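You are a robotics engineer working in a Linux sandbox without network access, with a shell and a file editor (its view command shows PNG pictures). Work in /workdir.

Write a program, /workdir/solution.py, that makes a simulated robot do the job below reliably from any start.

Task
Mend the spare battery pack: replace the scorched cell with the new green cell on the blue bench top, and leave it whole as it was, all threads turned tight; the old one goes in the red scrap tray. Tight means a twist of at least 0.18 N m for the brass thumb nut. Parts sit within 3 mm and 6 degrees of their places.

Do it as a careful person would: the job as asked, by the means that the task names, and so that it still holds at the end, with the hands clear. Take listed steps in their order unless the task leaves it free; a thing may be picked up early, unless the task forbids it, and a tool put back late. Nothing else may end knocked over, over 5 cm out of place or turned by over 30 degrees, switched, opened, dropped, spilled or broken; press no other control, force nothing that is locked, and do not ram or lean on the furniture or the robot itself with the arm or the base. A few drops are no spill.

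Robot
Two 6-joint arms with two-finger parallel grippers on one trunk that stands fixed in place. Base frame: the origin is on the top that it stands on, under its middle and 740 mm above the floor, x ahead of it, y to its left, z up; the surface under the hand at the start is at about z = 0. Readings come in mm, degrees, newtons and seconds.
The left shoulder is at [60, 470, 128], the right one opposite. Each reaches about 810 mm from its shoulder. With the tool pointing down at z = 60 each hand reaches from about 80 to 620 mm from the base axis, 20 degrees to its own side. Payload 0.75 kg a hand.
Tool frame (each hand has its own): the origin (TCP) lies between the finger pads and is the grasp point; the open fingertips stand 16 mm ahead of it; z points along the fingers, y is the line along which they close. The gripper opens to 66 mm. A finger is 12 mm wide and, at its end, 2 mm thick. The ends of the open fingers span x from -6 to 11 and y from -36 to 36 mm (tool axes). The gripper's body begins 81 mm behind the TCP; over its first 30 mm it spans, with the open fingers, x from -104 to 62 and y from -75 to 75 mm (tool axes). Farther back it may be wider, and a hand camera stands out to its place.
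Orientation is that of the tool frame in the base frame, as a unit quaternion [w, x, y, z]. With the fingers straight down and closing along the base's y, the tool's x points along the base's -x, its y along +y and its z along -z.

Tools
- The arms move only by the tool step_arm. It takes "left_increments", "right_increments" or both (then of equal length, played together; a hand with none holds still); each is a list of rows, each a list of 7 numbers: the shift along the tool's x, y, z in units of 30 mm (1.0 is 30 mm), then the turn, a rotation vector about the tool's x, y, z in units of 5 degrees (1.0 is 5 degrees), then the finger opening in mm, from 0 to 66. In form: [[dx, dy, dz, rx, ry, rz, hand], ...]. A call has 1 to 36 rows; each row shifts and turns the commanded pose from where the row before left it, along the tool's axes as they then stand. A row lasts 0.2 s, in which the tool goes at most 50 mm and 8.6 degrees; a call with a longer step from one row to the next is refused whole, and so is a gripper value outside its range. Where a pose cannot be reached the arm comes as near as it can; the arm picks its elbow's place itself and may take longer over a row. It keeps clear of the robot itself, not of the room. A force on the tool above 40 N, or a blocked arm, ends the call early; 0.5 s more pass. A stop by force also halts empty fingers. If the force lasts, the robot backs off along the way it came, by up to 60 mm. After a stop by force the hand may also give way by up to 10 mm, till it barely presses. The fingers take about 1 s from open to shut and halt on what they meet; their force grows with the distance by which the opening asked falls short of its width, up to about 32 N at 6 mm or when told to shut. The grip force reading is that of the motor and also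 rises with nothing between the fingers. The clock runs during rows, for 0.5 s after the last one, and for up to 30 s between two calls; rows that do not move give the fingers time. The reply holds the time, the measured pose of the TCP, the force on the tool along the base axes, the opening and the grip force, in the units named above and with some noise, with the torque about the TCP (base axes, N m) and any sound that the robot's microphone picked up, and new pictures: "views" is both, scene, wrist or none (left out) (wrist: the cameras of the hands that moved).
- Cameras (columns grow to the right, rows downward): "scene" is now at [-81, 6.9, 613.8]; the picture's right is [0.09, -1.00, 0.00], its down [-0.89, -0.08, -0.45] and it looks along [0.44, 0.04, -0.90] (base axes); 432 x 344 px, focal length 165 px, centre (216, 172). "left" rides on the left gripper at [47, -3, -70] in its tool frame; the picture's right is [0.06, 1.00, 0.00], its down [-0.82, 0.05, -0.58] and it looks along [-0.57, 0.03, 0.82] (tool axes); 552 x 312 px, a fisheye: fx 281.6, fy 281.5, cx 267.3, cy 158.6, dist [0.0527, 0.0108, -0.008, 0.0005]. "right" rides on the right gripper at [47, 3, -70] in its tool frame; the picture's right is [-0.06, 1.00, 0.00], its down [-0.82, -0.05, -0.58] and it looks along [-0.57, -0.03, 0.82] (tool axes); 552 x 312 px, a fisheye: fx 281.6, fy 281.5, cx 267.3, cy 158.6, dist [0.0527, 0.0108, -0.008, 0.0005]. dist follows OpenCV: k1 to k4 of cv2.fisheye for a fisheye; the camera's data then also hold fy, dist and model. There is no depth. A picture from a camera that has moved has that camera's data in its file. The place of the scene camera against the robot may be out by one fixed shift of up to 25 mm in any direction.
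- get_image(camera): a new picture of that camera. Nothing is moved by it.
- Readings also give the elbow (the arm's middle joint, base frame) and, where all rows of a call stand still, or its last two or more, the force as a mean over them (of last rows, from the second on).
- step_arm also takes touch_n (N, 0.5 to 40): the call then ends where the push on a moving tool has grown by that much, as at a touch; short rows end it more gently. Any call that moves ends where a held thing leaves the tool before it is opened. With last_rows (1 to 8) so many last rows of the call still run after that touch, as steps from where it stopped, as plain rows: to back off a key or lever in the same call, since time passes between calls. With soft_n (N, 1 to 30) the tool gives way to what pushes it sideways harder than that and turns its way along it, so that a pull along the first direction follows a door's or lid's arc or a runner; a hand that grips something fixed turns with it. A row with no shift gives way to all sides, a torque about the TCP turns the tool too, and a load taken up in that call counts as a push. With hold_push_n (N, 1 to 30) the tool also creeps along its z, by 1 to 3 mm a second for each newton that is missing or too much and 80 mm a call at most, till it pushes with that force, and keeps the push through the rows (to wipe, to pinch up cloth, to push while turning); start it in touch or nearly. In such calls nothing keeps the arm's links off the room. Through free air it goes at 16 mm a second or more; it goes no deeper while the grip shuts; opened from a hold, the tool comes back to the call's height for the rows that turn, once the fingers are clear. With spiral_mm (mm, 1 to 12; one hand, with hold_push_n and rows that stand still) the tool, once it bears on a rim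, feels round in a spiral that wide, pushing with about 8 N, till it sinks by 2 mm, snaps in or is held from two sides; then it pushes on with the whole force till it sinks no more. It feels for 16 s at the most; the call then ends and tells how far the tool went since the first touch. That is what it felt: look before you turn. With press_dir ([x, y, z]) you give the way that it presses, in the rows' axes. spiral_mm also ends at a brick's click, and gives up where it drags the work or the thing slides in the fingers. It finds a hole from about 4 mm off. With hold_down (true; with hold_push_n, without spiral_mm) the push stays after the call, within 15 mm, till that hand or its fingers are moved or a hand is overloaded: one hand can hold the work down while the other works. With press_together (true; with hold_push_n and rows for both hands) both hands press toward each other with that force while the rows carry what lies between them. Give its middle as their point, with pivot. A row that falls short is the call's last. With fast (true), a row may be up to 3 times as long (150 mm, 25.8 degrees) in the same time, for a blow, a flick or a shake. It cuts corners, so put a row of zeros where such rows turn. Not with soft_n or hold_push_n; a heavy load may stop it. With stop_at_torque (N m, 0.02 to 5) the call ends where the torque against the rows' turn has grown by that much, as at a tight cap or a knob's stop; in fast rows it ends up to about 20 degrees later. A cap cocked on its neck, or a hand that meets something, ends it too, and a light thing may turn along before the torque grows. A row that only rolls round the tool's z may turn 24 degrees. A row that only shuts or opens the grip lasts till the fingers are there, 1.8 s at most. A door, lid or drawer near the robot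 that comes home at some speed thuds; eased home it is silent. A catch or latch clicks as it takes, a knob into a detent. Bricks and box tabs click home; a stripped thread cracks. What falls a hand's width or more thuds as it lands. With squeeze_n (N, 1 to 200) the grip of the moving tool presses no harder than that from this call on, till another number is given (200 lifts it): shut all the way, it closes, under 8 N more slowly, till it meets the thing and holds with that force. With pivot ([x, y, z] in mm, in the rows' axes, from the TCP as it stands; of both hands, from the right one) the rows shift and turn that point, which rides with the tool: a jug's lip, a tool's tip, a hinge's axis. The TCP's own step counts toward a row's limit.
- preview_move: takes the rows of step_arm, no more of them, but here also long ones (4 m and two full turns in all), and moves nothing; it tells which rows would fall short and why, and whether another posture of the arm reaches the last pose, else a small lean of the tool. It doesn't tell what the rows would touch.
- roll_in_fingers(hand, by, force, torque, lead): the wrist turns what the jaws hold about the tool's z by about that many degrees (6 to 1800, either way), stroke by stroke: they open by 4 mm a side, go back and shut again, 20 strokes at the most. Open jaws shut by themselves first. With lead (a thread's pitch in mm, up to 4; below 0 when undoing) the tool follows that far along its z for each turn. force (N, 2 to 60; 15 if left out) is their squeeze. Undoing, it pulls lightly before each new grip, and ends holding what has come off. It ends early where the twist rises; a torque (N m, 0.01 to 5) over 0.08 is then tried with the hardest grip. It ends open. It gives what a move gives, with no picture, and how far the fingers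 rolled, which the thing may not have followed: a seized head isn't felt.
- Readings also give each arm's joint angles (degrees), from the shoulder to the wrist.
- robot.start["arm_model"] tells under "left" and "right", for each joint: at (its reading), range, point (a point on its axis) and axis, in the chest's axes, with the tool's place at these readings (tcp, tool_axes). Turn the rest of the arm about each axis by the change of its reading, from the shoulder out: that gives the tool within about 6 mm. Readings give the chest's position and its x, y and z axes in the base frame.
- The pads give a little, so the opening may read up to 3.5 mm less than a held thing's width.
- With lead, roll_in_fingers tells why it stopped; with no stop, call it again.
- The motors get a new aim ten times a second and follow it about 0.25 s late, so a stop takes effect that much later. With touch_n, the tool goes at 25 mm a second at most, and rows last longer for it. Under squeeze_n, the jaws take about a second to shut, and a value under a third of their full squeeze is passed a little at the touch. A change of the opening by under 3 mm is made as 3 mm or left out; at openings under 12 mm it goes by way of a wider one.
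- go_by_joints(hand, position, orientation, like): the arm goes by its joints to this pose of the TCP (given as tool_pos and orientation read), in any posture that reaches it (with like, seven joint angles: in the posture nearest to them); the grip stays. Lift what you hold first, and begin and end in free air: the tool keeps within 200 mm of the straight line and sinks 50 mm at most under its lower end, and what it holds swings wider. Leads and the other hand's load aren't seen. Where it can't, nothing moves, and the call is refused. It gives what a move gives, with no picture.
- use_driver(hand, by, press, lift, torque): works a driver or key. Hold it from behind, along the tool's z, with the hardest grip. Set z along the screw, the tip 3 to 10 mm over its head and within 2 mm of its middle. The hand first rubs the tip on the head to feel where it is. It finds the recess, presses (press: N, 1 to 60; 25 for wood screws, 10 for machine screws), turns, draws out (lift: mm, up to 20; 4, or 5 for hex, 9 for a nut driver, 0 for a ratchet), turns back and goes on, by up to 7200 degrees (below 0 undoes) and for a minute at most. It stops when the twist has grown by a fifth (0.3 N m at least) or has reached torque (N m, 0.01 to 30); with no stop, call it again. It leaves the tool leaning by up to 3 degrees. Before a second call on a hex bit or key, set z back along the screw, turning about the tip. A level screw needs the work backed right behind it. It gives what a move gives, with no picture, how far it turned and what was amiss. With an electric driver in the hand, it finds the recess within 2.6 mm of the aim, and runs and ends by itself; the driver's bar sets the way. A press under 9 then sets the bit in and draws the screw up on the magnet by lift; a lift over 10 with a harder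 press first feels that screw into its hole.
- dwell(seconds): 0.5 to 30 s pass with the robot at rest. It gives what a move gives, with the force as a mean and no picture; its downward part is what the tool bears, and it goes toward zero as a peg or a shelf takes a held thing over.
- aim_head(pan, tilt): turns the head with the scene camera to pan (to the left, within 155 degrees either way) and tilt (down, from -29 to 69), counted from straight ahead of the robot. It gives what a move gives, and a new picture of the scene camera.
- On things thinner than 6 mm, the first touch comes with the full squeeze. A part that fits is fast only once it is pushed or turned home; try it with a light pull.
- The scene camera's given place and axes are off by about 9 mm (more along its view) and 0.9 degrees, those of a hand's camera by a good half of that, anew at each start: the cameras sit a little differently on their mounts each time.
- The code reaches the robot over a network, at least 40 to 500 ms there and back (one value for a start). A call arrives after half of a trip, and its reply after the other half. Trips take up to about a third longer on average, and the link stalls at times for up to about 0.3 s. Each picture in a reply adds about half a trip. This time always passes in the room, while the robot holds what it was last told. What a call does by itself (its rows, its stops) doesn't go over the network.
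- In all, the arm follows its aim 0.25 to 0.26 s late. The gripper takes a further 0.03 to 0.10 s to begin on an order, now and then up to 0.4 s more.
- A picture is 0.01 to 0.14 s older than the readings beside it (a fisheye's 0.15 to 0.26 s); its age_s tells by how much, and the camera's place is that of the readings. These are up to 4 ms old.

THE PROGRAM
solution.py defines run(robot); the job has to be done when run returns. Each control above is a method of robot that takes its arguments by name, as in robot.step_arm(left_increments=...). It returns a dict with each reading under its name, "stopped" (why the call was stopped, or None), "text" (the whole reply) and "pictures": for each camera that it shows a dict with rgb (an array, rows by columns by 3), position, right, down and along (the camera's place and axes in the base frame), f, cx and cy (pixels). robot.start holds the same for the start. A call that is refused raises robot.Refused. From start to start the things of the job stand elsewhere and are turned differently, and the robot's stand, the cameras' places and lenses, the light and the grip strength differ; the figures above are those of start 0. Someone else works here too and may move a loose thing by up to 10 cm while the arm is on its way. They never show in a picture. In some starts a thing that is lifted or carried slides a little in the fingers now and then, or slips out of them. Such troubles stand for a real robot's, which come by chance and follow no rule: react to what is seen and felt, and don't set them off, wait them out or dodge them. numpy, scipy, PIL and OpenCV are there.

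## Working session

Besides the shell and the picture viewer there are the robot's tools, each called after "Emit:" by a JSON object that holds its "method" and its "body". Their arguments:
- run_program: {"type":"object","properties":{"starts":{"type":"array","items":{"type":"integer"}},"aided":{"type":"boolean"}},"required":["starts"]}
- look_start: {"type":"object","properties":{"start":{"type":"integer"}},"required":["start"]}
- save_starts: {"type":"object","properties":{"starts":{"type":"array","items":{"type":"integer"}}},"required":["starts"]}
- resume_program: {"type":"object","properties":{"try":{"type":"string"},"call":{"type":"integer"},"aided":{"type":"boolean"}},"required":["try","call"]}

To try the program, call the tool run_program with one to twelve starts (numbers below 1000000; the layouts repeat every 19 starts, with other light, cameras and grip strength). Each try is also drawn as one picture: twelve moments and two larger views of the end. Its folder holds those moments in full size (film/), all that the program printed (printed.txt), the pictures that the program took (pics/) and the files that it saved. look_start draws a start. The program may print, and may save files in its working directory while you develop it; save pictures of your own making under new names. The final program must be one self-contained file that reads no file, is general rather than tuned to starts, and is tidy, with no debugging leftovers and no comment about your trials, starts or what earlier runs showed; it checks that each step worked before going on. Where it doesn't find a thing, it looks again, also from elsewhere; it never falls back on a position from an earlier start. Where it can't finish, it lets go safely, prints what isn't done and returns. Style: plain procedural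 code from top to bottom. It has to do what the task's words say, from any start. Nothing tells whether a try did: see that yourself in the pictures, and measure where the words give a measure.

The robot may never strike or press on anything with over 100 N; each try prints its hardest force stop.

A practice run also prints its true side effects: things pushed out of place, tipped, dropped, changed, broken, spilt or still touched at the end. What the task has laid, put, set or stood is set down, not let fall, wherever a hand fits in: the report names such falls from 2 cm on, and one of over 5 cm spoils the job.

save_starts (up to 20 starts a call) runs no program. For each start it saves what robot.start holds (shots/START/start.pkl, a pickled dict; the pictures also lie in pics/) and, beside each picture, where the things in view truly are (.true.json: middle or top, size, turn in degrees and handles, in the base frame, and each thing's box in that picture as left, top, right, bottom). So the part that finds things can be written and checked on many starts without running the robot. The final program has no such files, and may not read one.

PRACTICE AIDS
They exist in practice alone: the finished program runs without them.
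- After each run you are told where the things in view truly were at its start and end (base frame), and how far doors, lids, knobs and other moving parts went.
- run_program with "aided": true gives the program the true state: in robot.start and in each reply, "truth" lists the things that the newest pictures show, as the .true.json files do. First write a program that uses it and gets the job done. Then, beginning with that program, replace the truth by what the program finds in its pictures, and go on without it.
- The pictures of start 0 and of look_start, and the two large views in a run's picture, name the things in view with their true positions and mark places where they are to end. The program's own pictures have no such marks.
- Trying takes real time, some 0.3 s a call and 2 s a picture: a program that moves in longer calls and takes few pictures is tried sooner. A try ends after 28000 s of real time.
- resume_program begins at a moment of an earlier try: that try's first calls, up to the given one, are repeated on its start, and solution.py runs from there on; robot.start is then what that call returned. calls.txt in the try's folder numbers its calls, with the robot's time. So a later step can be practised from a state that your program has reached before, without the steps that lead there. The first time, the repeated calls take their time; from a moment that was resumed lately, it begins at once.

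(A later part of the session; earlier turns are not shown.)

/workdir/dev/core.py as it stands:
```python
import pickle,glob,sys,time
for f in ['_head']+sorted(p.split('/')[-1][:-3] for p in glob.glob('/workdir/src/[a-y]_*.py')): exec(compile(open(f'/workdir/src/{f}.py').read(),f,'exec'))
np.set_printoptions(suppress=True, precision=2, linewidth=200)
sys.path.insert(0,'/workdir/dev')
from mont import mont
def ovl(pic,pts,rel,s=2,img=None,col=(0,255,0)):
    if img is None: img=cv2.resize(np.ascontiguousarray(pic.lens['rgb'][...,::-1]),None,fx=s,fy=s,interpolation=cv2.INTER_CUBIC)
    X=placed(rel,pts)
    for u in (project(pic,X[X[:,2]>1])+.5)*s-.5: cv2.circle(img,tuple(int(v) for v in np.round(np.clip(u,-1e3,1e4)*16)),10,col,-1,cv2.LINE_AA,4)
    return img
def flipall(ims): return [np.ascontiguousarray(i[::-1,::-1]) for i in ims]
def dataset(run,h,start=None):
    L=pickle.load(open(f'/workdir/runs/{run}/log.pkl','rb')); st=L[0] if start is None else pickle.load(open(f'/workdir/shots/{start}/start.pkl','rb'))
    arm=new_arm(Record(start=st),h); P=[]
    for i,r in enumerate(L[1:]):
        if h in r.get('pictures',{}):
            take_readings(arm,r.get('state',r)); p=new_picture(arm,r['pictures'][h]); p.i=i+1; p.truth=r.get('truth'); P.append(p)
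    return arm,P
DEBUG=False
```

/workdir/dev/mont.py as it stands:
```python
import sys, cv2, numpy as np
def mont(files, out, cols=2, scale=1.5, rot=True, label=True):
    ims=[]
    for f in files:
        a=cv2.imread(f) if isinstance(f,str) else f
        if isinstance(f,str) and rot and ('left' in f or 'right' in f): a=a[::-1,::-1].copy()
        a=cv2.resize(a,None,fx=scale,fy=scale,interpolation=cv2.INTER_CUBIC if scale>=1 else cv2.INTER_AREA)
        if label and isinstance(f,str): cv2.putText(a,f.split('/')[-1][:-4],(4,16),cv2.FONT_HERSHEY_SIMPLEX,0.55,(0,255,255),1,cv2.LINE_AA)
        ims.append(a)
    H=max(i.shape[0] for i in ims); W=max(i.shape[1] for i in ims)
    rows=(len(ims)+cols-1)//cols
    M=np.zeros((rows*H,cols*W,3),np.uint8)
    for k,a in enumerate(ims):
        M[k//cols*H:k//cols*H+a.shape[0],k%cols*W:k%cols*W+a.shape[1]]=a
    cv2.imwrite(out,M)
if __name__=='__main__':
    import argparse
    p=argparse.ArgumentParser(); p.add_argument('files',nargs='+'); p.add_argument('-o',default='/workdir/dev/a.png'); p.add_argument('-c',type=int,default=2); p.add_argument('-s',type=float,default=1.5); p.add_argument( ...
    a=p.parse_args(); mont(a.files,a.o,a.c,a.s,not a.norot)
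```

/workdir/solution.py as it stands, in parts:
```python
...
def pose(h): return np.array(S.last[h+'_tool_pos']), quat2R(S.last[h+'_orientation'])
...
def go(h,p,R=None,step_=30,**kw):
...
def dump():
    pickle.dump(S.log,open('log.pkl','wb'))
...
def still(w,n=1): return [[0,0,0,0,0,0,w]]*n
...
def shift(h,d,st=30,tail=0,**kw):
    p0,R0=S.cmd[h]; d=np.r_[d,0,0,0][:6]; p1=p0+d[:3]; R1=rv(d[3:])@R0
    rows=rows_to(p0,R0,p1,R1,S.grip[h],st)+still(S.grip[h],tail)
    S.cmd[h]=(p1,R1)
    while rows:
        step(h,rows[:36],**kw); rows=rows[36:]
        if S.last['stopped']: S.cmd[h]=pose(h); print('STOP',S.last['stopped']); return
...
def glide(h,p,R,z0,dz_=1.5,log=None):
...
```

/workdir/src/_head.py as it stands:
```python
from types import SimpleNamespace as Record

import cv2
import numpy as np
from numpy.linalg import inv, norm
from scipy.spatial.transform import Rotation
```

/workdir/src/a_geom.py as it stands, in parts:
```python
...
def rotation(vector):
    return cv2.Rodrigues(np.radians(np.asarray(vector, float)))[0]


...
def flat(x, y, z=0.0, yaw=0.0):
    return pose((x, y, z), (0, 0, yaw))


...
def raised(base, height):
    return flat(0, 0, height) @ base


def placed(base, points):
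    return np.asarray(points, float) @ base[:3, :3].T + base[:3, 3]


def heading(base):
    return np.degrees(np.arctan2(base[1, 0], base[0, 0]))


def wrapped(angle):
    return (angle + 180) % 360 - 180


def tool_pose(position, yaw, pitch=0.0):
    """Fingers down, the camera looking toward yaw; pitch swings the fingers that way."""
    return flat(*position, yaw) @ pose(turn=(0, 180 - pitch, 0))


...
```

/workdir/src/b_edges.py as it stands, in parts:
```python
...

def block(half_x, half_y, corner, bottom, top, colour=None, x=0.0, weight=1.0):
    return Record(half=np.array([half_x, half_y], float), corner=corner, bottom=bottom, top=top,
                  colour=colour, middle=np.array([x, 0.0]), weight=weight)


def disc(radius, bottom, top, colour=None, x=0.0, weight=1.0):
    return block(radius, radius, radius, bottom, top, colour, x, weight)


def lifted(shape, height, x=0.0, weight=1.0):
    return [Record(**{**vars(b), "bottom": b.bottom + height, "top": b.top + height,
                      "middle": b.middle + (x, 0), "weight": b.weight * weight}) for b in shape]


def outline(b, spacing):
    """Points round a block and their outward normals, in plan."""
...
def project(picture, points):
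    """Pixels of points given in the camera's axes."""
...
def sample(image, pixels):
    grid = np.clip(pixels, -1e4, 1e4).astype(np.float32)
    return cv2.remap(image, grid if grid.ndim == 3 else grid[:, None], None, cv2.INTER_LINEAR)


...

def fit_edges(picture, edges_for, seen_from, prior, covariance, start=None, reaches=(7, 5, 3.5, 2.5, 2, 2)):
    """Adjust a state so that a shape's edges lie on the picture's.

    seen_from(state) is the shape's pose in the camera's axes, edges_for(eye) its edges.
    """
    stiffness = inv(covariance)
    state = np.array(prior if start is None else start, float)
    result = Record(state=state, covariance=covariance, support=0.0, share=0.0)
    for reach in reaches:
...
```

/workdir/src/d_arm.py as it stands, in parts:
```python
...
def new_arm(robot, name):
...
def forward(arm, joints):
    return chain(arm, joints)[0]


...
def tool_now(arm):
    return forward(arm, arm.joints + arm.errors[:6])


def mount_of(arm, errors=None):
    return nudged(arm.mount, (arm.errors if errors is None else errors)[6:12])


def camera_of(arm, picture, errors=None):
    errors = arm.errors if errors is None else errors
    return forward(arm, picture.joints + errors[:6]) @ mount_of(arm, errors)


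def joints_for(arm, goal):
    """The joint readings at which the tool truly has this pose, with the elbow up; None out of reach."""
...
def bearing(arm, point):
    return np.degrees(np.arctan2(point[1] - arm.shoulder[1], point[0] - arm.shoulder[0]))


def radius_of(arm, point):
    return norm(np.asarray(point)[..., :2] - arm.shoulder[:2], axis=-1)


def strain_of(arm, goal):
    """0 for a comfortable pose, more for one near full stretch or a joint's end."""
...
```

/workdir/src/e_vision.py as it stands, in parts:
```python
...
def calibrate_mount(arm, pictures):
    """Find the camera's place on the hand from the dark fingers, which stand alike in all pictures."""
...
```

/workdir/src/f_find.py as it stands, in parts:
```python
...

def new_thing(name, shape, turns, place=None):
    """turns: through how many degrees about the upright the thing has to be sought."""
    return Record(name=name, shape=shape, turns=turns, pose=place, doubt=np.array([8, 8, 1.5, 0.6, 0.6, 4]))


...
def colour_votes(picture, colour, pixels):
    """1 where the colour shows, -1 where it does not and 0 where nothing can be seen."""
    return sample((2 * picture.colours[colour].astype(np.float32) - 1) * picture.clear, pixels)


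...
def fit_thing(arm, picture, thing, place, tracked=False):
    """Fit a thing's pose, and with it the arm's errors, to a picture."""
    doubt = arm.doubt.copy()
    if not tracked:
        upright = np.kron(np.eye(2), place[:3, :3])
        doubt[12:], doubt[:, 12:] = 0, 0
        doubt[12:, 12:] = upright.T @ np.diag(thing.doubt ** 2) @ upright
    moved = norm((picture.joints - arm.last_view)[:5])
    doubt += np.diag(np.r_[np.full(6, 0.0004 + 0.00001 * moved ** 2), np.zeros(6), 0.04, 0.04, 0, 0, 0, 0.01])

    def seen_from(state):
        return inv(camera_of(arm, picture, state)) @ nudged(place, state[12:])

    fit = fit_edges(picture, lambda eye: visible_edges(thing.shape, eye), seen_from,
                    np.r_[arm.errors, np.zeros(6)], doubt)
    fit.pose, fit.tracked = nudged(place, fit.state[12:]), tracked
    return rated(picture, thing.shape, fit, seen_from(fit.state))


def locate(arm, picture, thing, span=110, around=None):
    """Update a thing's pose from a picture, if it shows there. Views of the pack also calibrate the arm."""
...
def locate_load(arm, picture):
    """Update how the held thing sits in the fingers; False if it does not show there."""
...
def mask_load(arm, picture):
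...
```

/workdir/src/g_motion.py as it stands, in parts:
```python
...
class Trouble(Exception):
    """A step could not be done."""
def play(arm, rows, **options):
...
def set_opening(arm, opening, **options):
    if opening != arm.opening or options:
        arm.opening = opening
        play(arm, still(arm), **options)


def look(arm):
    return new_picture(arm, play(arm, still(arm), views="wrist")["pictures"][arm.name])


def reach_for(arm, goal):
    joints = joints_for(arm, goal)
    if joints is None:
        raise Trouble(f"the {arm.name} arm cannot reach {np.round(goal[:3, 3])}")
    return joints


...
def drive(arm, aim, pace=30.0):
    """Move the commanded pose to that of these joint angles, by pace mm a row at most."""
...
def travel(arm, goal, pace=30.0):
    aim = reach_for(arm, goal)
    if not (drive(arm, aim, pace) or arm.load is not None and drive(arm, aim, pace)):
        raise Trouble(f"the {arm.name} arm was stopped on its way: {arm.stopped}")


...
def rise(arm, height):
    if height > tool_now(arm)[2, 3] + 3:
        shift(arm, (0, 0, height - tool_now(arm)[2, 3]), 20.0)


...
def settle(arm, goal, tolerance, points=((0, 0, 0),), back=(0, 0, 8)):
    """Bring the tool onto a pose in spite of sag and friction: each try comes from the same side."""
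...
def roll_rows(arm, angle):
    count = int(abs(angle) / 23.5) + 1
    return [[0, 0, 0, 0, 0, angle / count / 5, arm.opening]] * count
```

```bash
cd /workdir; cat > src/h_survey.py <<'E'

# ------------------------------------------------------------------ getting to know the bench

SAFE_HEIGHT = 155.0
GRID_STEP = 5.0
GRID = np.mgrid[-120:620:GRID_STEP, -760:760:GRID_STEP].transpose(1, 2, 0)
LOOKOUTS = ((285, 350, 0), (250, 250, -95), (210, 290, 180))
MORE_LOOKOUTS = ((230, 120, -90), (280, 420, 70), (150, 220, -150), (300, 200, -30))


def lookout(arm, x, y, yaw):
    side = np.sign(arm.shoulder[1])
    return tool_pose((x, side * y, 305), side * yaw)


def go_home(arm):
    move_over(arm, lookout(arm, 290, 440, 0))


def sag_allowance(arm, goal):
    return 0.1 * max(radius_of(arm, placed(goal, (0, 0, -200))) - 400, 0)


def move_over(arm, goal):
    """Go to a pose; for more than a short way, pass over everything that stands on the bench."""
    here, goal = tool_now(arm), raised(goal, sag_allowance(arm, goal))
    hanging = 16.0 if arm.load is None else max(here[2, 3] - (here @ arm.hold)[2, 3], 16.0)
    height = SAFE_HEIGHT + hanging
    if norm(gap(here, goal)[:2]) > 25 or norm(gap(here, goal)[3:]) > 20:
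        rise(arm, height)
        if goal[2, 3] < height - 3:
            travel(arm, raised(goal, height + sag_allowance(arm, goal) - goal[2, 3]))
    travel(arm, goal)


def viewpoint(arm, target, roll, offset, height):
    """A pose near a point from which the camera sees it just ahead of the fingertips."""
    swing = bearing(arm, target)
    spot = placed(flat(*target[:2], 0, swing), (*offset, 0))[:2] - arm.shoulder[:2]
    spot = arm.shoulder[:2] + spot * np.clip(norm(spot), 260, 440) / norm(spot)
    tool = tool_pose((*spot * max(1, 170 / norm(spot)), height), swing + roll)
    sight = tool[:3, :3] @ rotation((0, -24, 0))[:, 2]
    toward = target - placed(tool, arm.mount[:3, 3])
    axis = np.cross(sight, toward / norm(toward))
    return pose(tool[:3, 3], rotation(np.degrees(axis)) @ tool[:3, :3])


def seek(arm, thing, around=None):
    """Look for a thing from high above its last place, then from all over the arm's side of the bench."""
    around = thing.pose if around is None else around
    views = [viewpoint(arm, around[:3, 3], roll, (-30, 0), 270) for roll in (0, 70)]
    for view in views + [lookout(arm, *spot) for spot in LOOKOUTS + MORE_LOOKOUTS]:
        if strain_of(arm, view) < 15:
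            move_over(arm, view)
            picture = look(arm)
            if locate(arm, picture, thing, 120, around) or locate(arm, picture, thing, 420, around):
                return
    raise Trouble(f"the {thing.name} cannot be found")


def survey(job, arm):
    """Calibrate the arm on its own fingers and on the pack, and map the free bench top."""
    set_opening(arm, 66.0)
    pictures, pack = [], job.pack
    for number, spot in enumerate(LOOKOUTS + MORE_LOOKOUTS, 1):
        travel(arm, lookout(arm, *spot), 45.0)
        pictures.append(look(arm))
        if number >= len(LOOKOUTS) and calibrate_mount(arm, pictures):
            break
    else:
        raise Trouble(f"the {arm.name} camera does not show its fingers")
    middle = flat(190, 130)
    if pack.pose is None and not any(locate(arm, picture, pack, 320, middle) for picture in pictures):
        seek(arm, pack, middle)
    seen = 0
    for roll, offset, height in ((-20, (-70, 0), 285), (-100, (-10, -70), 250), (-35, (-120, -90), 230),
                                 (35, (-120, 90), 275), (100, (0, 60), 245), (40, (-20, 0), 220)):
        view = viewpoint(arm, placed(pack.pose, (0, 0, 90)), roll, offset, height)
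        if strain_of(arm, view) < 15:
            travel(arm, view, 45.0)
            pictures.append(look(arm))
            seen += locate(arm, pictures[-1], pack) is not None
    if seen < 2:
        seek(arm, pack)
    for picture in pictures:
        points = placed(inv(camera_of(arm, picture)), np.dstack([GRID, np.zeros(GRID.shape[:2])]))
        job.free |= (colour_votes(picture, "blue", project(picture, points)) > 0.9) & (norm(points, axis=2) < 700)


def grid_cells(points):
    cells = np.rint((points[..., :2] - GRID[0, 0]) / GRID_STEP).astype(int)
    return np.clip(cells, 0, np.array(GRID.shape[:2]) - 1)


def room_map(job, but, taller_than):
    """For each cell of the bench map, the distance to the nearest obstacle."""
    free = job.free.astype(np.uint8)
    for thing in [job.pack, *job.parts.values(), *job.nuts]:
        if thing is not but and max(b.top for b in thing.shape) > taller_than:
            corners = grid_cells(placed(thing.pose, footprint(thing.shape)))
            cv2.fillConvexPoly(free, cv2.convexHull(corners[:, ::-1].astype(np.int32)), 0)
    return cv2.distanceTransform(free, cv2.DIST_L2, 5) * GRID_STEP


def footprint(shape):
    plan, _ = outline(shape[0], 12)
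    return np.c_[np.vstack([plan, plan * (1, 0)]), np.zeros(2 * len(plan))]


def free_spot(job, arm):
    """The best pose on the bench for the held thing, with room for it and for the gripper above it."""
    thing, here = arm.load, tool_now(arm)
    grip = inv(arm.hold)
    body = placed(grip, np.mgrid[-104:63:20.75, -75:76:25, -81:-80].reshape(3, -1).T)
    room, headroom = room_map(job, thing, 0), room_map(job, thing, 60)
    spots = GRID[::2, ::2].reshape(-1, 2)
    spots = spots[(abs(radius_of(arm, spots) - 335) < 115) & (spots[:, 1] * np.sign(arm.shoulder[1]) > 90)]
    bearings = bearing(arm, spots.T)
    roll_now = wrapped(heading(here) + 180 - bearing(arm, here[:3, 3]))
    best, best_score = None, -np.inf
    for yaw in range(0, 360, 10):
        turned = flat(0, 0, 0, yaw)
        clear, above = (area[tuple(grid_cells(spots[:, None] + placed(turned, points)[:, :2]).T)].min(0)
                        for area, points in ((room, footprint(thing.shape)), (headroom, body)))
        roll = wrapped(heading(turned @ grip) + 180 - bearings)
        score = (np.minimum(clear, 50) + 0.7 * np.minimum(above, 30) - 0.05 * abs(radius_of(arm, spots) - 320)
                 - 0.03 * norm(spots - here[:2, 3], axis=1) - 0.04 * abs(roll - roll_now))
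        score[(clear < 24) | (above <= 0) | (abs(roll) > 150)] = -np.inf
        if score.max() > best_score:
            best, best_score = flat(*spots[score.argmax()], 0, yaw), score.max()
    if best is None:
        raise Trouble(f"the bench has no room for the {thing.name}")
    return best
E
cat > src/i_handle.py <<'E'

# ------------------------------------------------------------------ handling parts

# For each kind of thing: the tool's height over its foot, its width, the opening to come with, its top.
GRIPS = {"nut": (20.0, 26.0, 42.0, 16.0), "hood": (95.0, 55.0, 66.0, 102.0), "board": (26.5, 24.0, 42.0, 23.0),
         "spacer": (18.5, 44.0, 60.0, 14.0), "old cell": (67.0, 32.0, 48.0, 70.0),
         "new cell": (67.0, 32.0, 48.0, 70.0)}
# How high over its seat a part first meets the studs or the cup's rim.
ENTRIES = {"nut": 4.0, "hood": 13.0, "board": 36.5, "spacer": 42.0, "new cell": 14.0}
# Shifts (along, across) and turns with which a part that does not go in is tried again.
FEELS = ((0, 0, 0), (0, 0, 0), (1.1, 0, 0), (-1.1, 0, 0), (0, 1.1, 0), (0, -1.1, 0), (0, 0, 0.7), (0, 0, -0.7),
         (1.3, 1.3, 0), (-1.3, -1.3, 0), (1.3, -1.3, 0), (-1.3, 1.3, 0))


class Dropped(Trouble):
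    """The thing is not in the fingers."""


def dress_pack(job):
    """Give the pack the shape that it has with the parts now on it."""
    inner = [disc(16, CUP_TOP, 83.4, x=x, weight=0.2) for k, x in enumerate(SLOT_X) if k != job.empty_slot]
    shape = BASE + inner
    for name in ("spacer", "board", "hood"):
        part = job.parts[name]
        if part.spot is not None:
            shape = (BASE if name == "hood" else shape) + lifted(part.shape, SEAT[name], weight=0.25)
    for nut in job.nuts:
        if nut.spot is not None:
            shape = shape + lifted(NUT, nut.spot[2, 3], nut.spot[0, 3], weight=0.5)
    job.pack.shape = shape
    job.left.tracking = job.right.tracking = False


def key_points(thing):
    return np.array([(x, 0, 8) for x in STUD_X] if thing.turns == 180 else [(0, 0, 0)], float)


def top_grip(name, yaw, pitch):
    """The tool's pose in a thing's axes when it holds it from above."""
    return tool_pose((0, 0, GRIPS[name][0]), yaw, pitch) @ pose((-2.5, 0, 0))


def best_grip(arm, name, place, lift):
    """The grip along a thing's length that the arm reaches best, there and lifted."""
    pitches = {"hood": (10, 18), "nut": (0,)}.get(name, (0, 10, 18))
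    grips = [top_grip(name, yaw, pitch) for yaw in (0, 180) for pitch in pitches]

    def cost(grip):
        goal = place @ grip
        strain = strain_of(arm, goal) + strain_of(arm, raised(goal, lift))
        return strain + (0.05 * abs(joints_for(arm, goal)[5]) if strain < 1000 else 0) + 30 * abs(grip[2, 0])

    return min(grips, key=cost)


def refresh(job, arm, thing, picture):
    """Update a thing's pose from a picture, by way of the pack if it sits there."""
    if thing.spot is None:
        return locate(arm, picture, thing) is not None
    found = locate(arm, picture, job.pack) is not None
    thing.pose = job.pack.pose @ thing.spot
    return found


def approach(job, arm, thing, grip, clearance):
    """Bring the open hand round a thing, looking at it anew on the way. grip() is its pose in the thing's axes."""
    if thing.spot is not None:
        thing.pose = job.pack.pose @ thing.spot
    for _ in range(6):
        goal = thing.pose @ grip()
        move_over(arm, raised(goal, clearance + 45))
        if not refresh(job, arm, thing, look(arm)):
            seek(arm, thing if thing.spot is None else job.pack)
            thing.pose = thing.pose if thing.spot is None else job.pack.pose @ thing.spot
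            continue
        if norm(gap(goal, thing.pose @ grip())[:3]) > 20:
            continue
        for _ in range(3):
            goal = thing.pose @ grip()
            settle(arm, raised(goal, clearance), 0.9)
            if not refresh(job, arm, thing, look(arm)):
                break
            miss = norm(gap(goal, thing.pose @ grip())[:3])
            if miss < 2.0 and glide(arm, thing.pose @ grip()) < 4:
                return
            if not 2.0 <= miss <= 10:
                break
        shift(arm, (0, 0, 40))
    raise Trouble(f"the hand does not get round the {thing.name}")


def holds(arm, name):
    return -4.5 < arm.width - GRIPS[name][1] < 2.0


def close_on(arm, thing):
    set_opening(arm, 0.0, squeeze_n=200)
    if not holds(arm, thing.name):
        set_opening(arm, GRIPS[thing.name][2])
        return False
    arm.load, arm.hold = thing, inv(tool_now(arm)) @ thing.pose
    return True


def check_load(arm):
    """Take a picture and see how the load sits; returns the picture with the load masked out."""
    for _ in range(2):
        picture = look(arm)
        if not holds(arm, arm.load.name):
            break
        if locate_load(arm, picture):
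            mask_load(arm, picture)
            return picture
    if holds(arm, arm.load.name):
        mask_load(arm, picture)
        return picture
    thing, arm.load = arm.load, None
    thing.pose = tool_now(arm) @ arm.hold
    raise Dropped(f"the {thing.name} slipped out of the {arm.name} hand")


def release(arm):
    thing, arm.load = arm.load, None
    thing.pose = tool_now(arm) @ arm.hold
    set_opening(arm, GRIPS[thing.name][2])


def pick(job, arm, thing, grip):
    """Take a thing up and lift it clear of the studs."""
    _, _, opening, top = GRIPS[thing.name]
    for _ in range(3):
        set_opening(arm, max(opening, 56.0))
        approach(job, arm, thing, grip, top - GRIPS[thing.name][0] + 26)
        if close_on(arm, thing):
            break
        shift(arm, (0, 0, 40))
    else:
        raise Trouble(f"the {thing.name} cannot be gripped")
    check_load(arm)
    lift_off(job, arm)


def lift_off(job, arm):
    thing = arm.load
    on_pack, thing.spot = thing.spot is not None, None
    if thing.name == "old cell" and on_pack:
        job.empty_slot = job.slot
    shift(arm, (0, 0, STUD_TOP + 22 - thing.pose[2, 3] if on_pack else 25), 12.0)
    if on_pack:
        dress_pack(job)
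    check_load(arm)


def set_down(arm, place):
    move_over(arm, raised(place @ inv(arm.hold), 32))
    check_load(arm)
    glide(arm, raised(place @ inv(arm.hold), -0.5), 12.0)
    name = arm.load.name
    release(arm)
    shift(arm, (0, 0, GRIPS[name][3] - GRIPS[name][0] + 70))


def park(job, arm):
    thing = arm.load
    set_down(arm, free_spot(job, arm))
    if not locate(arm, look(arm), thing):
        seek(arm, thing)


def sight_pack(job, arm, spot, height):
    """With the load in hand, find the pack afresh from over the place where the load goes."""
    for attempt in range(5):
        goal = raised(job.pack.pose @ spot @ inv(arm.hold), height)
        views = [goal @ pose((-22, 0, 0))]
        if arm.load.turns == 180:
            views = [pose(goal[:3, 3], rotation((0, 0, roll)) @ goal[:3, :3]) @ pose((15, 0, 0)) for roll in (65, -65)]
            views.sort(key=lambda view: strain_of(arm, view) - norm(placed(view, (-104, 0, 0))[:2]).clip(0, 150))
        before = job.pack.pose
        move_over(arm, raised(views[attempt % len(views)], 15 * attempt))
        if locate(arm, check_load(arm), job.pack) and norm(gap(before, job.pack.pose)[:2]) < 15:
            return
    raise Trouble(f"the pack does not show beside the {arm.load.name}")


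def lagging(arm, place):
    """How far the held thing, by a fresh picture, stays above a pose at its higher end."""
    check_load(arm)
    points = key_points(arm.load)
    return (placed(tool_now(arm) @ arm.hold, points) - placed(place, points))[:, 2].max()


def insert(job, arm, spot):
    """Lower the held part onto its seat in the pack, feeling for the way in, and let go."""
    thing = arm.load
    entry, over = ENTRIES[thing.name], STUD_TOP + 10 - spot[2, 3]
    for number, (along, across, yaw) in enumerate(FEELS):
        if number % 4 == 0:
            sight_pack(job, arm, spot, over + 16)
            move_over_studs(arm, raised(job.pack.pose @ spot @ inv(arm.hold), over + 8))
        place = job.pack.pose @ spot @ flat(along, across, 0, yaw)
        points = placed(arm.hold, key_points(thing))
        if thing.name == "hood" and (tool_now(arm) @ arm.hold)[2, 3] > 90:
            settle(arm, raised(place @ inv(arm.hold), over - 4), 0.5, points)
        else:
            settle(arm, raised(place @ inv(arm.hold), entry + 4), 0.35, points)
        glide(arm, raised(place @ inv(arm.hold), max(entry - 5, -0.7)))
        if lagging(arm, raised(place, max(entry - 5, 0))) < 2.4:
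            if entry > 5:
                glide(arm, raised(place @ inv(arm.hold), -0.7))
            if entry < 5 or lagging(arm, place) < 2.0:
                break
        log_note('blocked', number)  #DEV
        low = (tool_now(arm) @ arm.hold)[2, 3] - spot[2, 3]
        shift(arm, (0, 0, over + 10 - low if number % 4 == 3 or low > entry + 8 else entry + 8 - low), 10.0)
        check_load(arm)
    else:
        raise Trouble(f"the {thing.name} does not go onto its seat")
    release(arm)
    shift(arm, (0, 0, GRIPS[thing.name][3] - GRIPS[thing.name][0] + 70))
    thing.spot = spot


def move_over_studs(arm, goal):
    travel(arm, raised(goal, sag_allowance(arm, goal)))


def sits_right(job, arm, thing):
    """Does a picture show the part on its seat?"""
    picture = look(arm)
    dress_pack(job)
    if not refresh(job, arm, thing, picture):
        return False
    seat = thing.pose
    if not locate(arm, picture, thing, 12):
        return False
    offsets = placed(thing.pose, key_points(thing)) - placed(seat, key_points(thing))
    log_note('sits', thing.name, offsets.ravel())  #DEV
    return abs(offsets).max() < 2.8
E
cat > src/j_nuts.py <<'E'

# ------------------------------------------------------------------ the thumb nuts

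TIGHT_READING = 0.30


def nut_arm(job, stud_x):
    point = placed(job.pack.pose, (stud_x, 0, 0))
    left, right = radius_of(job.left, point), radius_of(job.right, point)
    return job.left if left < 480 or left < right else job.right


def rolled_grip(arm, nut, roll):
    """The grip on a nut's axis at which the last joint reads about roll."""
    yaw = bearing(arm, nut.pose[:3, 3]) + roll + arm.errors[5] - heading(nut.pose)
    return tool_pose((0, 0, GRIPS["nut"][0]), yaw)


def roll_range(arm, nut):
    """The widest span of the last joint over which the gripper's body keeps clear of the trunk."""
    rolls = np.arange(-155, 156, 5.0)
    trunk = np.array([inv(nut.pose @ rolled_grip(arm, nut, roll))[:2, 3] for roll in rolls])
    clear = norm(trunk - np.clip(trunk, (-90, -55), (50, 55)), axis=1) > 40
    ends = np.flatnonzero(np.diff(np.r_[False, clear, False])).reshape(-1, 2)
    if not len(ends):
        raise Trouble("a nut is too near the robot's trunk")
    first, last = ends[np.diff(ends).argmax()]
    return rolls[first], rolls[last - 1]


def nut_height(job, arm, nut):
    """Rise off a nut on its stud and measure by a picture how high it sits; None if it is not there."""
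    shift(arm, (0, 0, 30))
    picture = look(arm)
    if not refresh(job, arm, nut, picture):
        return None
    nut.doubt = np.array([0.5, 0.5, 3, 0.5, 0.5, 1])
    found = locate(arm, picture, nut, 8)
    nut.doubt = new_thing("nut", NUT, 0).doubt
    place = inv(job.pack.pose) @ nut.pose
    log_note('nut height', place[:3, 3], found is not None)  #DEV
    if not found or norm(place[:2, 3] - nut.spot[:2, 3]) > 2.5:
        return None
    nut.spot = flat(nut.spot[0, 3], 0, np.clip(place[2, 3], SEAT["nut"], NUT_REST))
    dress_pack(job)
    return place[2, 3]


def turn_nut(job, arm, nut, turns):
    """Turn a nut stroke by stroke, down the stud if turns > 0; True once the twist rises on the way down."""
    low, high = roll_range(arm, nut)
    set_opening(arm, 56.0)
    approach(job, arm, nut, lambda: rolled_grip(arm, nut, high if turns > 0 else low), 22)
    stroke, height = np.sign(turns) * (high - low), nut.spot[2, 3]
    for _ in range(int(np.ceil(360 * turns / stroke))):
        set_opening(arm, 0.0, squeeze_n=25)
        if not holds(arm, "nut"):
            set_opening(arm, 42.0)
            return False
        play(arm, roll_rows(arm, stroke), **({"stop_at_torque": 0.1} if turns > 0 else {}))
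        if arm.stopped:
            set_opening(arm, 38.0)
            nut.spot = flat(nut.spot[0, 3], 0, height)
            return turns > 0
        sink = height - np.clip(height - stroke / 360, SEAT["nut"], NUT_REST)
        height, arm.opening = height - sink, 38.0
        play(arm, still(arm) + [[0, 0, sink / 30, 0, 0, 0, arm.opening]] + roll_rows(arm, -stroke))
        arm.aim = arm.joints if arm.stopped else reach_for(
            arm, raised(forward(arm, arm.aim + arm.errors[:6]), -sink))
    nut.spot = flat(nut.spot[0, 3], 0, height)
    return False


def unscrew(job, arm, nut):
    for _ in range(4):
        turn_nut(job, arm, nut, nut.spot[2, 3] - NUT_REST - 0.7)
        height = nut_height(job, arm, nut)
        if height is not None and height > NUT_REST - 1.2:
            return
    raise Trouble("a nut does not come undone")


def tighten(job, arm, nut):
    """Twist a seated nut in small steps, with the hardest grip, until the reading shows it tight."""
    low, high = roll_range(arm, nut)
    set_opening(arm, 56.0)
    approach(job, arm, nut, lambda: rolled_grip(arm, nut, min(high, (low + high) / 2 + 40)), 22)
    for _ in range(4):
        start, most = arm.aim, 0.0
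        set_opening(arm, 0.0, squeeze_n=200)
        for _ in range(20):
            play(arm, roll_rows(arm, 3) + still(arm, 3))
            arm.aim = arm.joints if arm.stopped else arm.aim - (0, 0, 0, 0, 0, 3)
            most = max(most, -arm.twist)
            log_note('twist', round(arm.twist, 2), arm.joints[5], arm.width)  #DEV
            if most >= TIGHT_READING or most > 0.2 and -arm.twist < most - 0.08 or arm.stopped:
                break
        set_opening(arm, 38.0)
        if most >= TIGHT_READING:
            return True
        drive(arm, start)
    return most > 0.25


def screw_down(job, arm, nut):
    for _ in range(4):
        seated = turn_nut(job, arm, nut, nut.spot[2, 3] - SEAT["nut"] + 2.0)
        height = nut_height(job, arm, nut)
        if seated and height is not None and height < SEAT["nut"] + 1.5 and tighten(job, arm, nut):
            shift(arm, (0, 0, 45))
            return
    raise Trouble("a nut does not turn tight")
E
cat > src/k_cells.py <<'E'

# ------------------------------------------------------------------ the cells
# A cell's z points along it, to the end that is up in the pack.

HANDOVER = pose((200, 30, 200), (-45, 0, 0)) @ flat(0, 0, -CELL_LENGTH / 2)
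SIDE_GRIP = tool_pose((-6, 0, 19), 0, 90)
LYING = pose(turn=(0, 90, 0)) @ flat(0, 0, -CELL_LENGTH / 2)


def read_slots(job):
    """Find the scorched cell's slot and, from its neighbours, whether the red end belongs up there."""
    arm, pack = job.left, job.pack
    ring = np.c_[10.5 * outline(disc(1, 0, 0), 0.3)[1], np.full(28, 83.6)]
    votes = {colour: np.zeros(4) for colour in ("red", "dark", "seen")}
    for roll, offset in ((0, (-20, 0)), (60, (-20, 0)), (-60, (-40, 0)), (110, (0, 0)), (-110, (0, 0))):
        view = viewpoint(arm, placed(pack.pose, (0, 0, 80)), roll, offset, 235)
        if strain_of(arm, view) > 15:
            continue
        move_over(arm, view)
        picture = look(arm)
        if not locate(arm, picture, pack):
            continue
        for k, x in enumerate(SLOT_X):
            pixels = project(picture, placed(inv(camera_of(arm, picture)) @ pack.pose, ring + (x, 0, 0)))
            red = colour_votes(picture, "red", pixels) > 0.5
            dull = sample(picture.rgb, pixels).max(2) < 0.75 * np.median(picture.rgb[picture.colours["blue"], 1])
            clear = sample(picture.clear, pixels) > 0.99
            votes["red"][k] += (red & ~dull).sum()
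            votes["dark"][k] += (dull & clear).sum()
            votes["seen"][k] += clear.sum()
        log_note('slots', votes)  #DEV
        if votes["seen"].min() >= 20:
            dark, red = votes["dark"] / votes["seen"], votes["red"] / votes["seen"]
            slot = int(dark.argmax())
            same = np.array([(k - slot) % 2 == 0 for k in range(4) if k != slot])
            says_up = (np.delete(red, slot) > 0.4) == same
            if dark[slot] > 0.6 and np.delete(dark, slot).max() < 0.4 and len(set(says_up)) == 1:
                return slot, bool(says_up[0])
    raise Trouble("the scorched cell cannot be told from the others")


def hand_over(job, giver, taker, left_grip):
    """Pass the cell between the hands over the middle of the bench."""
    cell = giver.load
    grips = {"left": left_grip, "right": flat(0, 0, 0, 90) @ SIDE_GRIP}
    spin = inv(grips[giver.name]) @ inv(inv(giver.hold) @ inv(grips[giver.name]))
    yaw = heading(grips[giver.name] @ giver.hold)
    set_opening(taker, 58.0)
    move_over(taker, HANDOVER @ grips[taker.name] @ pose((0, 0, -130)))
    move_over(giver, HANDOVER @ flat(0, 0, 0, yaw) @ inv(giver.hold))
    check_load(giver)
    giver.hold = giver.hold @ flat(0, 0, 0, -yaw)
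    cell.pose, cell.doubt = tool_now(giver) @ giver.hold, np.array([8, 8, 5, 2, 2, 2])
    for standoff in (70, 95, 55, 110):
        travel(taker, cell.pose @ grips[taker.name] @ pose((0, 0, -standoff)))
        if locate(taker, look(taker), cell, 40):
            break
    else:
        raise Trouble(f"the {taker.name} hand does not see the {cell.name}")
    for _ in range(3):
        goal = cell.pose @ grips[taker.name]
        settle(taker, goal @ pose((0, 0, -36)), 1.0, back=-8 * goal[:3, 2])
        if locate(taker, look(taker), cell, 12) and norm(gap(goal, cell.pose @ grips[taker.name])[:3]) < 2.5:
            break
    glide(taker, cell.pose @ grips[taker.name])
    if not close_on(taker, cell):
        raise Trouble(f"the {taker.name} hand does not get hold of the {cell.name}")
    giver.load = None
    set_opening(giver, 58.0)
    shift(giver, -110 * tool_now(giver)[:3, 2], 25.0)
    cell.doubt = new_thing(cell.name, cell.shape, 0).doubt
    check_load(taker)


def exchange_cells(job):
    left, right, pack = job.left, job.right, job.pack
    job.slot, red_up = read_slots(job)
    spot = flat(SLOT_X[job.slot], 0, SEAT["cell"])
    grip = best_grip(left, "old cell", pack.pose @ spot, SAFE_HEIGHT - SEAT["cell"])
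    left_grip = flat(0, 0, 0, -heading(grip) + 180) @ grip

    old = new_thing("old cell", OLD_CELL, 0)
    old.spot = spot
    pick(job, left, old, lambda: grip)
    hand_over(job, left, right, left_grip)
    tray = new_thing("scrap tray", TRAY, 180)
    find_on_bench(right, tray, flat(250, -250))
    places = [tray.pose @ flat(0, 0, TRAY_FLOOR + 16, yaw) @ LYING @ flat(0, 0, 0, -90) for yaw in (0, 180)]
    set_down(right, min(places, key=lambda place: abs(reach_for(right, place @ inv(right.hold))[5])))

    shape = NEW_CELL if red_up else [Record(**{**vars(b), "bottom": CELL_LENGTH - b.top,
                                               "top": CELL_LENGTH - b.bottom}) for b in NEW_CELL]
    new = new_thing("new cell", shape, 360)
    find_on_bench(right, new, flat(200, -150, CRADLE_HEIGHT) @ LYING)
    for _ in range(3):
        set_opening(right, 44.0)
        approach(job, right, new, lambda: SIDE_GRIP, 38)
        if close_on(right, new):
            break
        shift(right, (0, 0, 50))
    else:
        raise Trouble("the new cell cannot be gripped")
    new.turns = 0
    lift_off(job, right)
    hand_over(job, right, left, left_grip)
    go_home(right)
    insert(job, left, spot @ flat(0, 0, 0, heading(grip @ left.hold)))
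    job.empty_slot = None
    log_note('cell sits', sits_right(job, left, new))  #DEV


def find_on_bench(arm, thing, around):
    seek(arm, thing, around)
E
cat > src/l_run.py <<'E'

# ------------------------------------------------------------------ the job

def new_job(robot):
    job = Record(left=new_arm(robot, "left"), right=new_arm(robot, "right"), pack=new_thing("pack", BASE, 180),
                 free=np.zeros(GRID.shape[:2], bool), slot=None, empty_slot=None)
    job.pack.doubt = np.array([8, 8, 0.3, 0.15, 0.15, 4])
    job.parts = {name: new_thing(name, shape, 180)
                 for name, shape in (("spacer", SPACER), ("board", BOARD), ("hood", HOOD))}
    job.nuts = [new_thing("nut", NUT, 0) for _ in STUD_X]
    for name, part in job.parts.items():
        part.spot = flat(0, 0, SEAT[name])
    for nut, x in zip(job.nuts, STUD_X):
        nut.spot, nut.stud_x = flat(x, 0, SEAT["nut"]), x
    dress_pack(job)
    return job


def other(job, arm):
    return job.right if arm is job.left else job.left


def use(job, arm):
    """Get the other arm out of the way."""
    if radius_of(other(job, arm), tool_now(other(job, arm))[:3, 3]) > 260 or tool_now(other(job, arm))[2, 3] < 280:
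        go_home(other(job, arm))
    return arm


def look_round(job):
    go_home(job.right)
    survey(job, job.left)
    go_home(job.left)
    survey(job, job.right)
    for thing in [*job.parts.values(), *job.nuts]:
        thing.pose = job.pack.pose @ thing.spot


def take_off_nut(job, nut):
    arm = nut.arm = use(job, nut_arm(job, nut.stud_x))
    unscrew(job, arm, nut)
    low, high = roll_range(arm, nut)
    pick(job, arm, nut, lambda: rolled_grip(arm, nut, np.clip(0, low, high)) @ pose((-2, 0, 0)))
    park(job, arm)


def take_off(job, part):
    arm = use(job, job.left)
    part.grip = best_grip(arm, part.name, job.pack.pose @ part.spot, SAFE_HEIGHT - SEAT[part.name])
    pick(job, arm, part, lambda: part.grip)
    park(job, arm)


def put_back(job, part):
    arm = use(job, job.left)
    pick(job, arm, part, lambda: part.grip)
    insert(job, arm, flat(0, 0, SEAT[part.name]))
    if not sits_right(job, arm, part):
        raise Trouble(f"the {part.name} does not sit right")


def put_back_nut(job, nut):
    arm = use(job, nut.arm)
    grip = inv(nut.pose) @ tool_pose(nut.pose[:3, 3] + (0, 0, GRIPS["nut"][0]), nut.yaw) @ pose((-2, 0, 0))
    pick(job, arm, nut, lambda: grip)
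    spot = flat(nut.stud_x, 0, NUT_REST)
    nut.pose = job.pack.pose @ spot
    low, high = roll_range(arm, nut)
    insert(job, arm, spot @ flat(0, 0, 0, heading(rolled_grip(arm, nut, np.clip(0, low, high)) @ arm.hold)))
    nut.spot = spot
    dress_pack(job)
    screw_down(job, arm, nut)


def steps_of(job):
    parts = job.parts
    return [("look round", look_round, ()),
            *(("take off a nut", take_off_nut, (nut,)) for nut in job.nuts),
            *((f"take off the {name}", take_off, (parts[name],)) for name in ("hood", "board", "spacer")),
            ("exchange the cells", exchange_cells, ()),
            *((f"put back the {name}", put_back, (parts[name],)) for name in ("spacer", "board", "hood")),
            *(("screw on a nut", put_back_nut, (nut,)) for nut in job.nuts)]


def run(robot):
    job = new_job(robot)
    job = dev_start(robot, job)  #DEV
    steps = steps_of(job)
    for number, (_, step, things) in enumerate(steps):
        if dev_skip(job, number, _): continue  #DEV
        try:
            step(job, *things)
        except (Trouble, robot.Refused) as trouble:
            print(f"Stopped: {trouble}. Not done: {', '.join(name for name, _, _ in steps[number:])}.")
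            return
    go_home(job.left)
    go_home(job.right)
    print("The pack is mended.")
E
python3 - <<'E'
p='/workdir/src/f_find.py'; s=open(p).read()
s=s.replace("turns=turns, pose=place, doubt=np.array([8, 8, 1.5, 0.6, 0.6, 4]))","turns=turns, pose=None, spot=None,\n                  doubt=np.array([8, 8, 1.5, 0.6, 0.6, 4]))").replace("def new_thing(name, shape, turns, place=None):","def new_thing(name, shape, turns):")
s=s.replace("np.r_[arm.errors, np.zeros(6)], doubt)","np.r_[arm.errors, np.zeros(6)], doubt, reaches=NEAR_REACHES if tracked else WIDE_REACHES)")
open(p,'w').write(s)
p='/workdir/src/b_edges.py'; s=open(p).read()
s=s.replace("reaches=(7, 5, 3.5, 2.5, 2, 2)):","reaches=NEAR_REACHES):").replace("def block(","NEAR_REACHES, WIDE_REACHES = (6, 4, 3, 2, 2), (11, 8, 5, 3.5, 2.5, 2, 2)\n\n\ndef block(",1)
open(p,'w').write(s)
p='/workdir/src/i_handle.py'; s=open(p).read()
s=s.replace('''    set_down(arm, free_spot(job, arm))
''','''    set_down(arm, free_spot(job, arm))
    thing.yaw = heading(tool_now(arm)) + 180
''')
open(p,'w').write(s)
p='/workdir/src/k_cells.py'; s=open(p).read()
s=s.replace("    spin = inv(grips[giver.name]) @ inv(inv(giver.hold) @ inv(grips[giver.name]))\n","")
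s=s.replace("ring = np.c_[10.5 * outline(disc(1, 0, 0), 0.3)[1], np.full(28, 83.6)]","ring = np.array([placed(flat(0, 0, 83.6, yaw), (10.5, 0, 0)) for yaw in range(0, 360, 12)])")
open(p,'w').write(s)
p='/workdir/src/j_nuts.py'; s=open(p).read()
s=s.replace("max(most, -arm.twist)","max(most, -arm.twist)")
open(p,'w').write(s)
E
cat > dev/devlog.py <<'E'
# ---- development only
import pickle, time, traceback, os
np.set_printoptions(suppress=True, precision=2, linewidth=220)
DEV = Record(calls=0, t=0.0, truth=None, pics=[], force=0)
def log_note(*a): print(f'  [{DEV.calls}]', *a)
def log_call(arm, reply):
    DEV.calls += 1; DEV.t = reply['time_s']; DEV.F = reply[arm.name + '_ft_force']
    if arm.stopped: log_note('STOP', arm.name, arm.stopped[:110], DEV.F)
    for l in reply['text'].split('\n'):
        if any(k in l for k in ('sound', 'heard', 'short', 'click', 'thud', 'crack')): log_note('TEXT', l[:200])
    if reply.get('pictures'):
        DEV.truth = reply.get('truth')
        DEV.pics.append(dict(call=DEV.calls, name=arm.name, joints=arm.joints, width=arm.width, errors=arm.errors.copy(), hold=arm.hold, load=arm.load and arm.load.name, truth=DEV.truth, mount=arm.mount))
def fits_text(fits): return ' '.join('%.2f/%.2f/%d%s' % (f.share, f.colour, f.support, 't' if getattr(f, 'tracked', 0) else '') for f in sorted(fits, key=lambda f: -f.merit)[:3])
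def log_fits(arm, picture, thing, fits, fit):
    DEV.pics[-1].setdefault('fits', []).append((thing.name, thing.shape, None if fit is None else fit.relative, None if thing.pose is None else inv(camera_of(arm, picture)) @ thing.pose))
    if fit is None: log_note(arm.name[0], 'NO', thing.name, fits_text(fits)); return
    P = fit.pose; d = '' if thing.pose is None else gap(thing.pose, P)
    log_note(arm.name[0], thing.name, P[:3, 3].round(1), round(heading(P), 1), 'd', d, fits_text(fits), *(['e', fit.state[:6]] if thing.name == 'pack' else []))
def log_hold(arm, picture, fits, fit):
    DEV.pics[-1].setdefault('fits', []).append(('hold', arm.load.shape, None if fit is None else fit.relative, inv(mount_of(arm)) @ arm.hold))
    log_note(arm.name[0], 'hold', arm.load.name, 'w', arm.width, 'NO' if fit is None else gap(arm.hold, mount_of(arm) @ fit.relative), fits_text(fits))
def log_settle(arm, goal, points, attempt):
    log_note(arm.name[0], 'settle', attempt, gap(goal, tool_now(arm)), 'F', DEV.F)
def dev_start(robot, job):
    if RESUME is None: return job
    job, DEV.calls = pickle.load(open(RESUME[0], 'rb'))
    job.left.robot = job.right.robot = robot
    return job
def dev_skip(job, number, name):
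    if RESUME and number < RESUME[1]: return True
    robot = job.left.robot; job.left.robot = job.right.robot = None
    pickle.dump((job, DEV.calls), open(f'job{number}.pkl', 'wb')); job.left.robot = job.right.robot = robot
    print(f'== {number} {name} call {DEV.calls} t {DEV.t} cpu {time.process_time():.0f}')
    return number >= UNTIL
real_run = run
def run(robot):
    try: real_run(robot)
    except Exception: print(traceback.format_exc())
    pickle.dump(DEV.pics, open('pics.pkl', 'wb')); print('end call', DEV.calls, 't', DEV.t)
E
cat > dev/build.py <<'E'
import sys,glob,re
src=''.join(open(f).read() for f in ['/workdir/src/_head.py']+sorted(glob.glob('/workdir/src/[a-y]_*.py')))
a=dict(x.split('=') for x in sys.argv[1:] if '=' in x)
if 'final' in sys.argv: src=''.join(l for l in src.splitlines(True) if '#DEV' not in l)
else:
    res=(f"/workdir/runs/{a['run']}/job{a['step']}.pkl",int(a['step'])) if 'run' in a else None
    src+=f"\nRESUME={res}\nUNTIL={a.get('until',99)}\n"+open('/workdir/dev/devlog.py').read()
    if 'extra' in a: src+=open(a['extra']).read()
compile(src,'solution.py','exec'); open('/workdir/solution.py','w').write(src); print(len(src.splitlines()),'lines')
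E
python3 dev/build.py until=2; python3 -m pyflakes solution.py 2>&1 | head; cat > dev/t15.py <<'E'
exec(open('/workdir/dev/core.py').read())
st=pickle.load(open('/workdir/shots/0/start.pkl','rb')); job=new_job(Record(start=st))
for arm in (job.left,job.right):
    for sp in LOOKOUTS+MORE_LOOKOUTS+((290,440,0),): g=lookout(arm,*sp); print(arm.name,sp,joints_for(arm,g),round(strain_of(arm,g)))
for P in ((175,52),(48,194),(226,257),(182,-8)):
  for arm in (job.left,job.right):
    print(P,arm.name,[(round(strain_of(arm,v)),round(np.degrees(np.arccos(-v[2,2])))) for v in [viewpoint(arm,np.r_[P,90.],*a) for a in ((-20, (-70, 0), 285), (-100, (-10, -70), 250), (-35, (-120, -90), 230),(35, (-120, 90), 275), (100, (0, 60), 245), (40, (-20, 0), 220))]])
for p in (0,18):
  for yaw in (0,180,-90):
    g=HANDOVER@top_grip('old cell',yaw,p); print(yaw,p,g[:3,3],joints_for(job.left,g),joints_for(job.left,g@pose((0,0,-130))))
g=HANDOVER@flat(0,0,0,90)@SIDE_GRIP; print(g[:3,3],joints_for(job.right,g),joints_for(job.right,g@pose((0,0,-130))))
E
python3 dev/t15.py
```

```text
1501 lines
python3.13: No module named pyflakes
left (285, 350, 0) [ 28.1  -17.94  93.84   0.02 104.14  28.05] 0
left (250, 250, -95) [ 49.22 -11.32  87.63  -0.04 103.72 -45.84] 0
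left (210, 290, 180) [  50.26  -21.71   97.02   -0.04  104.66 -129.8 ] 0
left (230, 120, -90) [ 64.11   8.42  64.36  -0.03 107.26 -25.95] 0
left (280, 420, 70) [ 12.84 -23.32  98.29   0.04 105.03  82.8 ] 0
left (150, 220, -150) [ 70.24 -15.95  92.06  -0.05 103.9  -79.82] 0
left (300, 200, -30) [ 48.38   2.44  72.17   0.01 105.44  18.33] 0
left (290, 440, 0) [  7.47 -22.15  97.37   0.   104.82   7.42] 0
right (285, 350, 0) [ 28.03 -17.97  93.86   0.02 104.15  27.99] 0
right (250, 250, -95) [ 49.18 -11.39  87.7   -0.04 103.72 -45.87] 0
right (210, 290, 180) [  50.18  -21.79   97.08   -0.04  104.68 -129.87] 0
right (230, 120, -90) [ 64.09   8.34  64.47  -0.02 107.23 -25.95] 0
right (280, 420, 70) [ 12.73 -23.32  98.29   0.04 105.03  82.7 ] 0
right (150, 220, -150) [ 70.21 -16.04  92.14  -0.05 103.91 -79.84] 0
right (300, 200, -30) [ 48.34   2.38  72.23   0.01 105.43  18.31] 0
right (290, 440, 0) [  7.39 -22.16  97.37   0.   104.83   7.35] 0
(175, 52) left [(0, 5), (0, 17), (0, 27), (0, 24), (0, 26), (0, 7)]
(175, 52) right [(0, 7), (0, 33), (0, 27), (0, 19), (0, 25), (0, 14)]
(48, 194) left [(0, 11), (0, 28), (0, 33), (0, 30), (0, 26), (0, 8)]
(48, 194) right [(0, 30), (0, 47), (0, 35), (0, 37), (0, 46), (0, 34)]
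(226, 257) left [(0, 12), (0, 28), (0, 34), (0, 31), (0, 26), (0, 9)]
(226, 257) right [(0, 29), (0, 46), (0, 36), (0, 32), (0, 44), (0, 36)]
(182, -8) left [(0, 5), (0, 20), (0, 25), (0, 24), (0, 28), (0, 8)]
(182, -8) right [(0, 4), (0, 29), (0, 27), (0, 22), (0, 18), (0, 7)]
0 0 [202.5   52.63 222.63] [ 62.71  -7.66 111.02  30.9   39.24  45.04] [ 52.29 -23.6  108.03  29.74  60.81  45.7 ]
180 0 [197.5   52.63 222.63] [  63.57   -8.08  111.45   30.1    38.75 -133.74] [  53.32  -24.17  108.45   29.02   60.37 -133.15]
-90 0 [200.    50.86 224.4 ] [ 63.28  -7.65 110.64  30.11  39.28 -43.83] [ 53.06 -23.57 107.65  29.12  60.74 -43.3 ]
0 18 [202.38  53.17 223.17] [ 74.06 -10.52 115.25 -13.53  28.54  90.62] [ 78.27 -30.18 114.88 -12.64  49.    89.94]
180 18 [197.62  53.17 223.17] [  54.83   -0.96  104.71   48.53   58.57 -152.59] [  39.21   -9.5    97.32   46.5    80.75 -151.38]
-90 18 [200.    51.49 224.85] [ 59.82 -10.71 123.89  75.59  27.53 -88.71] [ 41.74 -32.26 129.68  60.6   49.71 -75.99]
[200.    14.44 192.93] [ 67.8    4.67 102.36  28.82  33.62 -40.76] [ 60.87 -13.53 104.94  26.42  50.63 -39.06]
```

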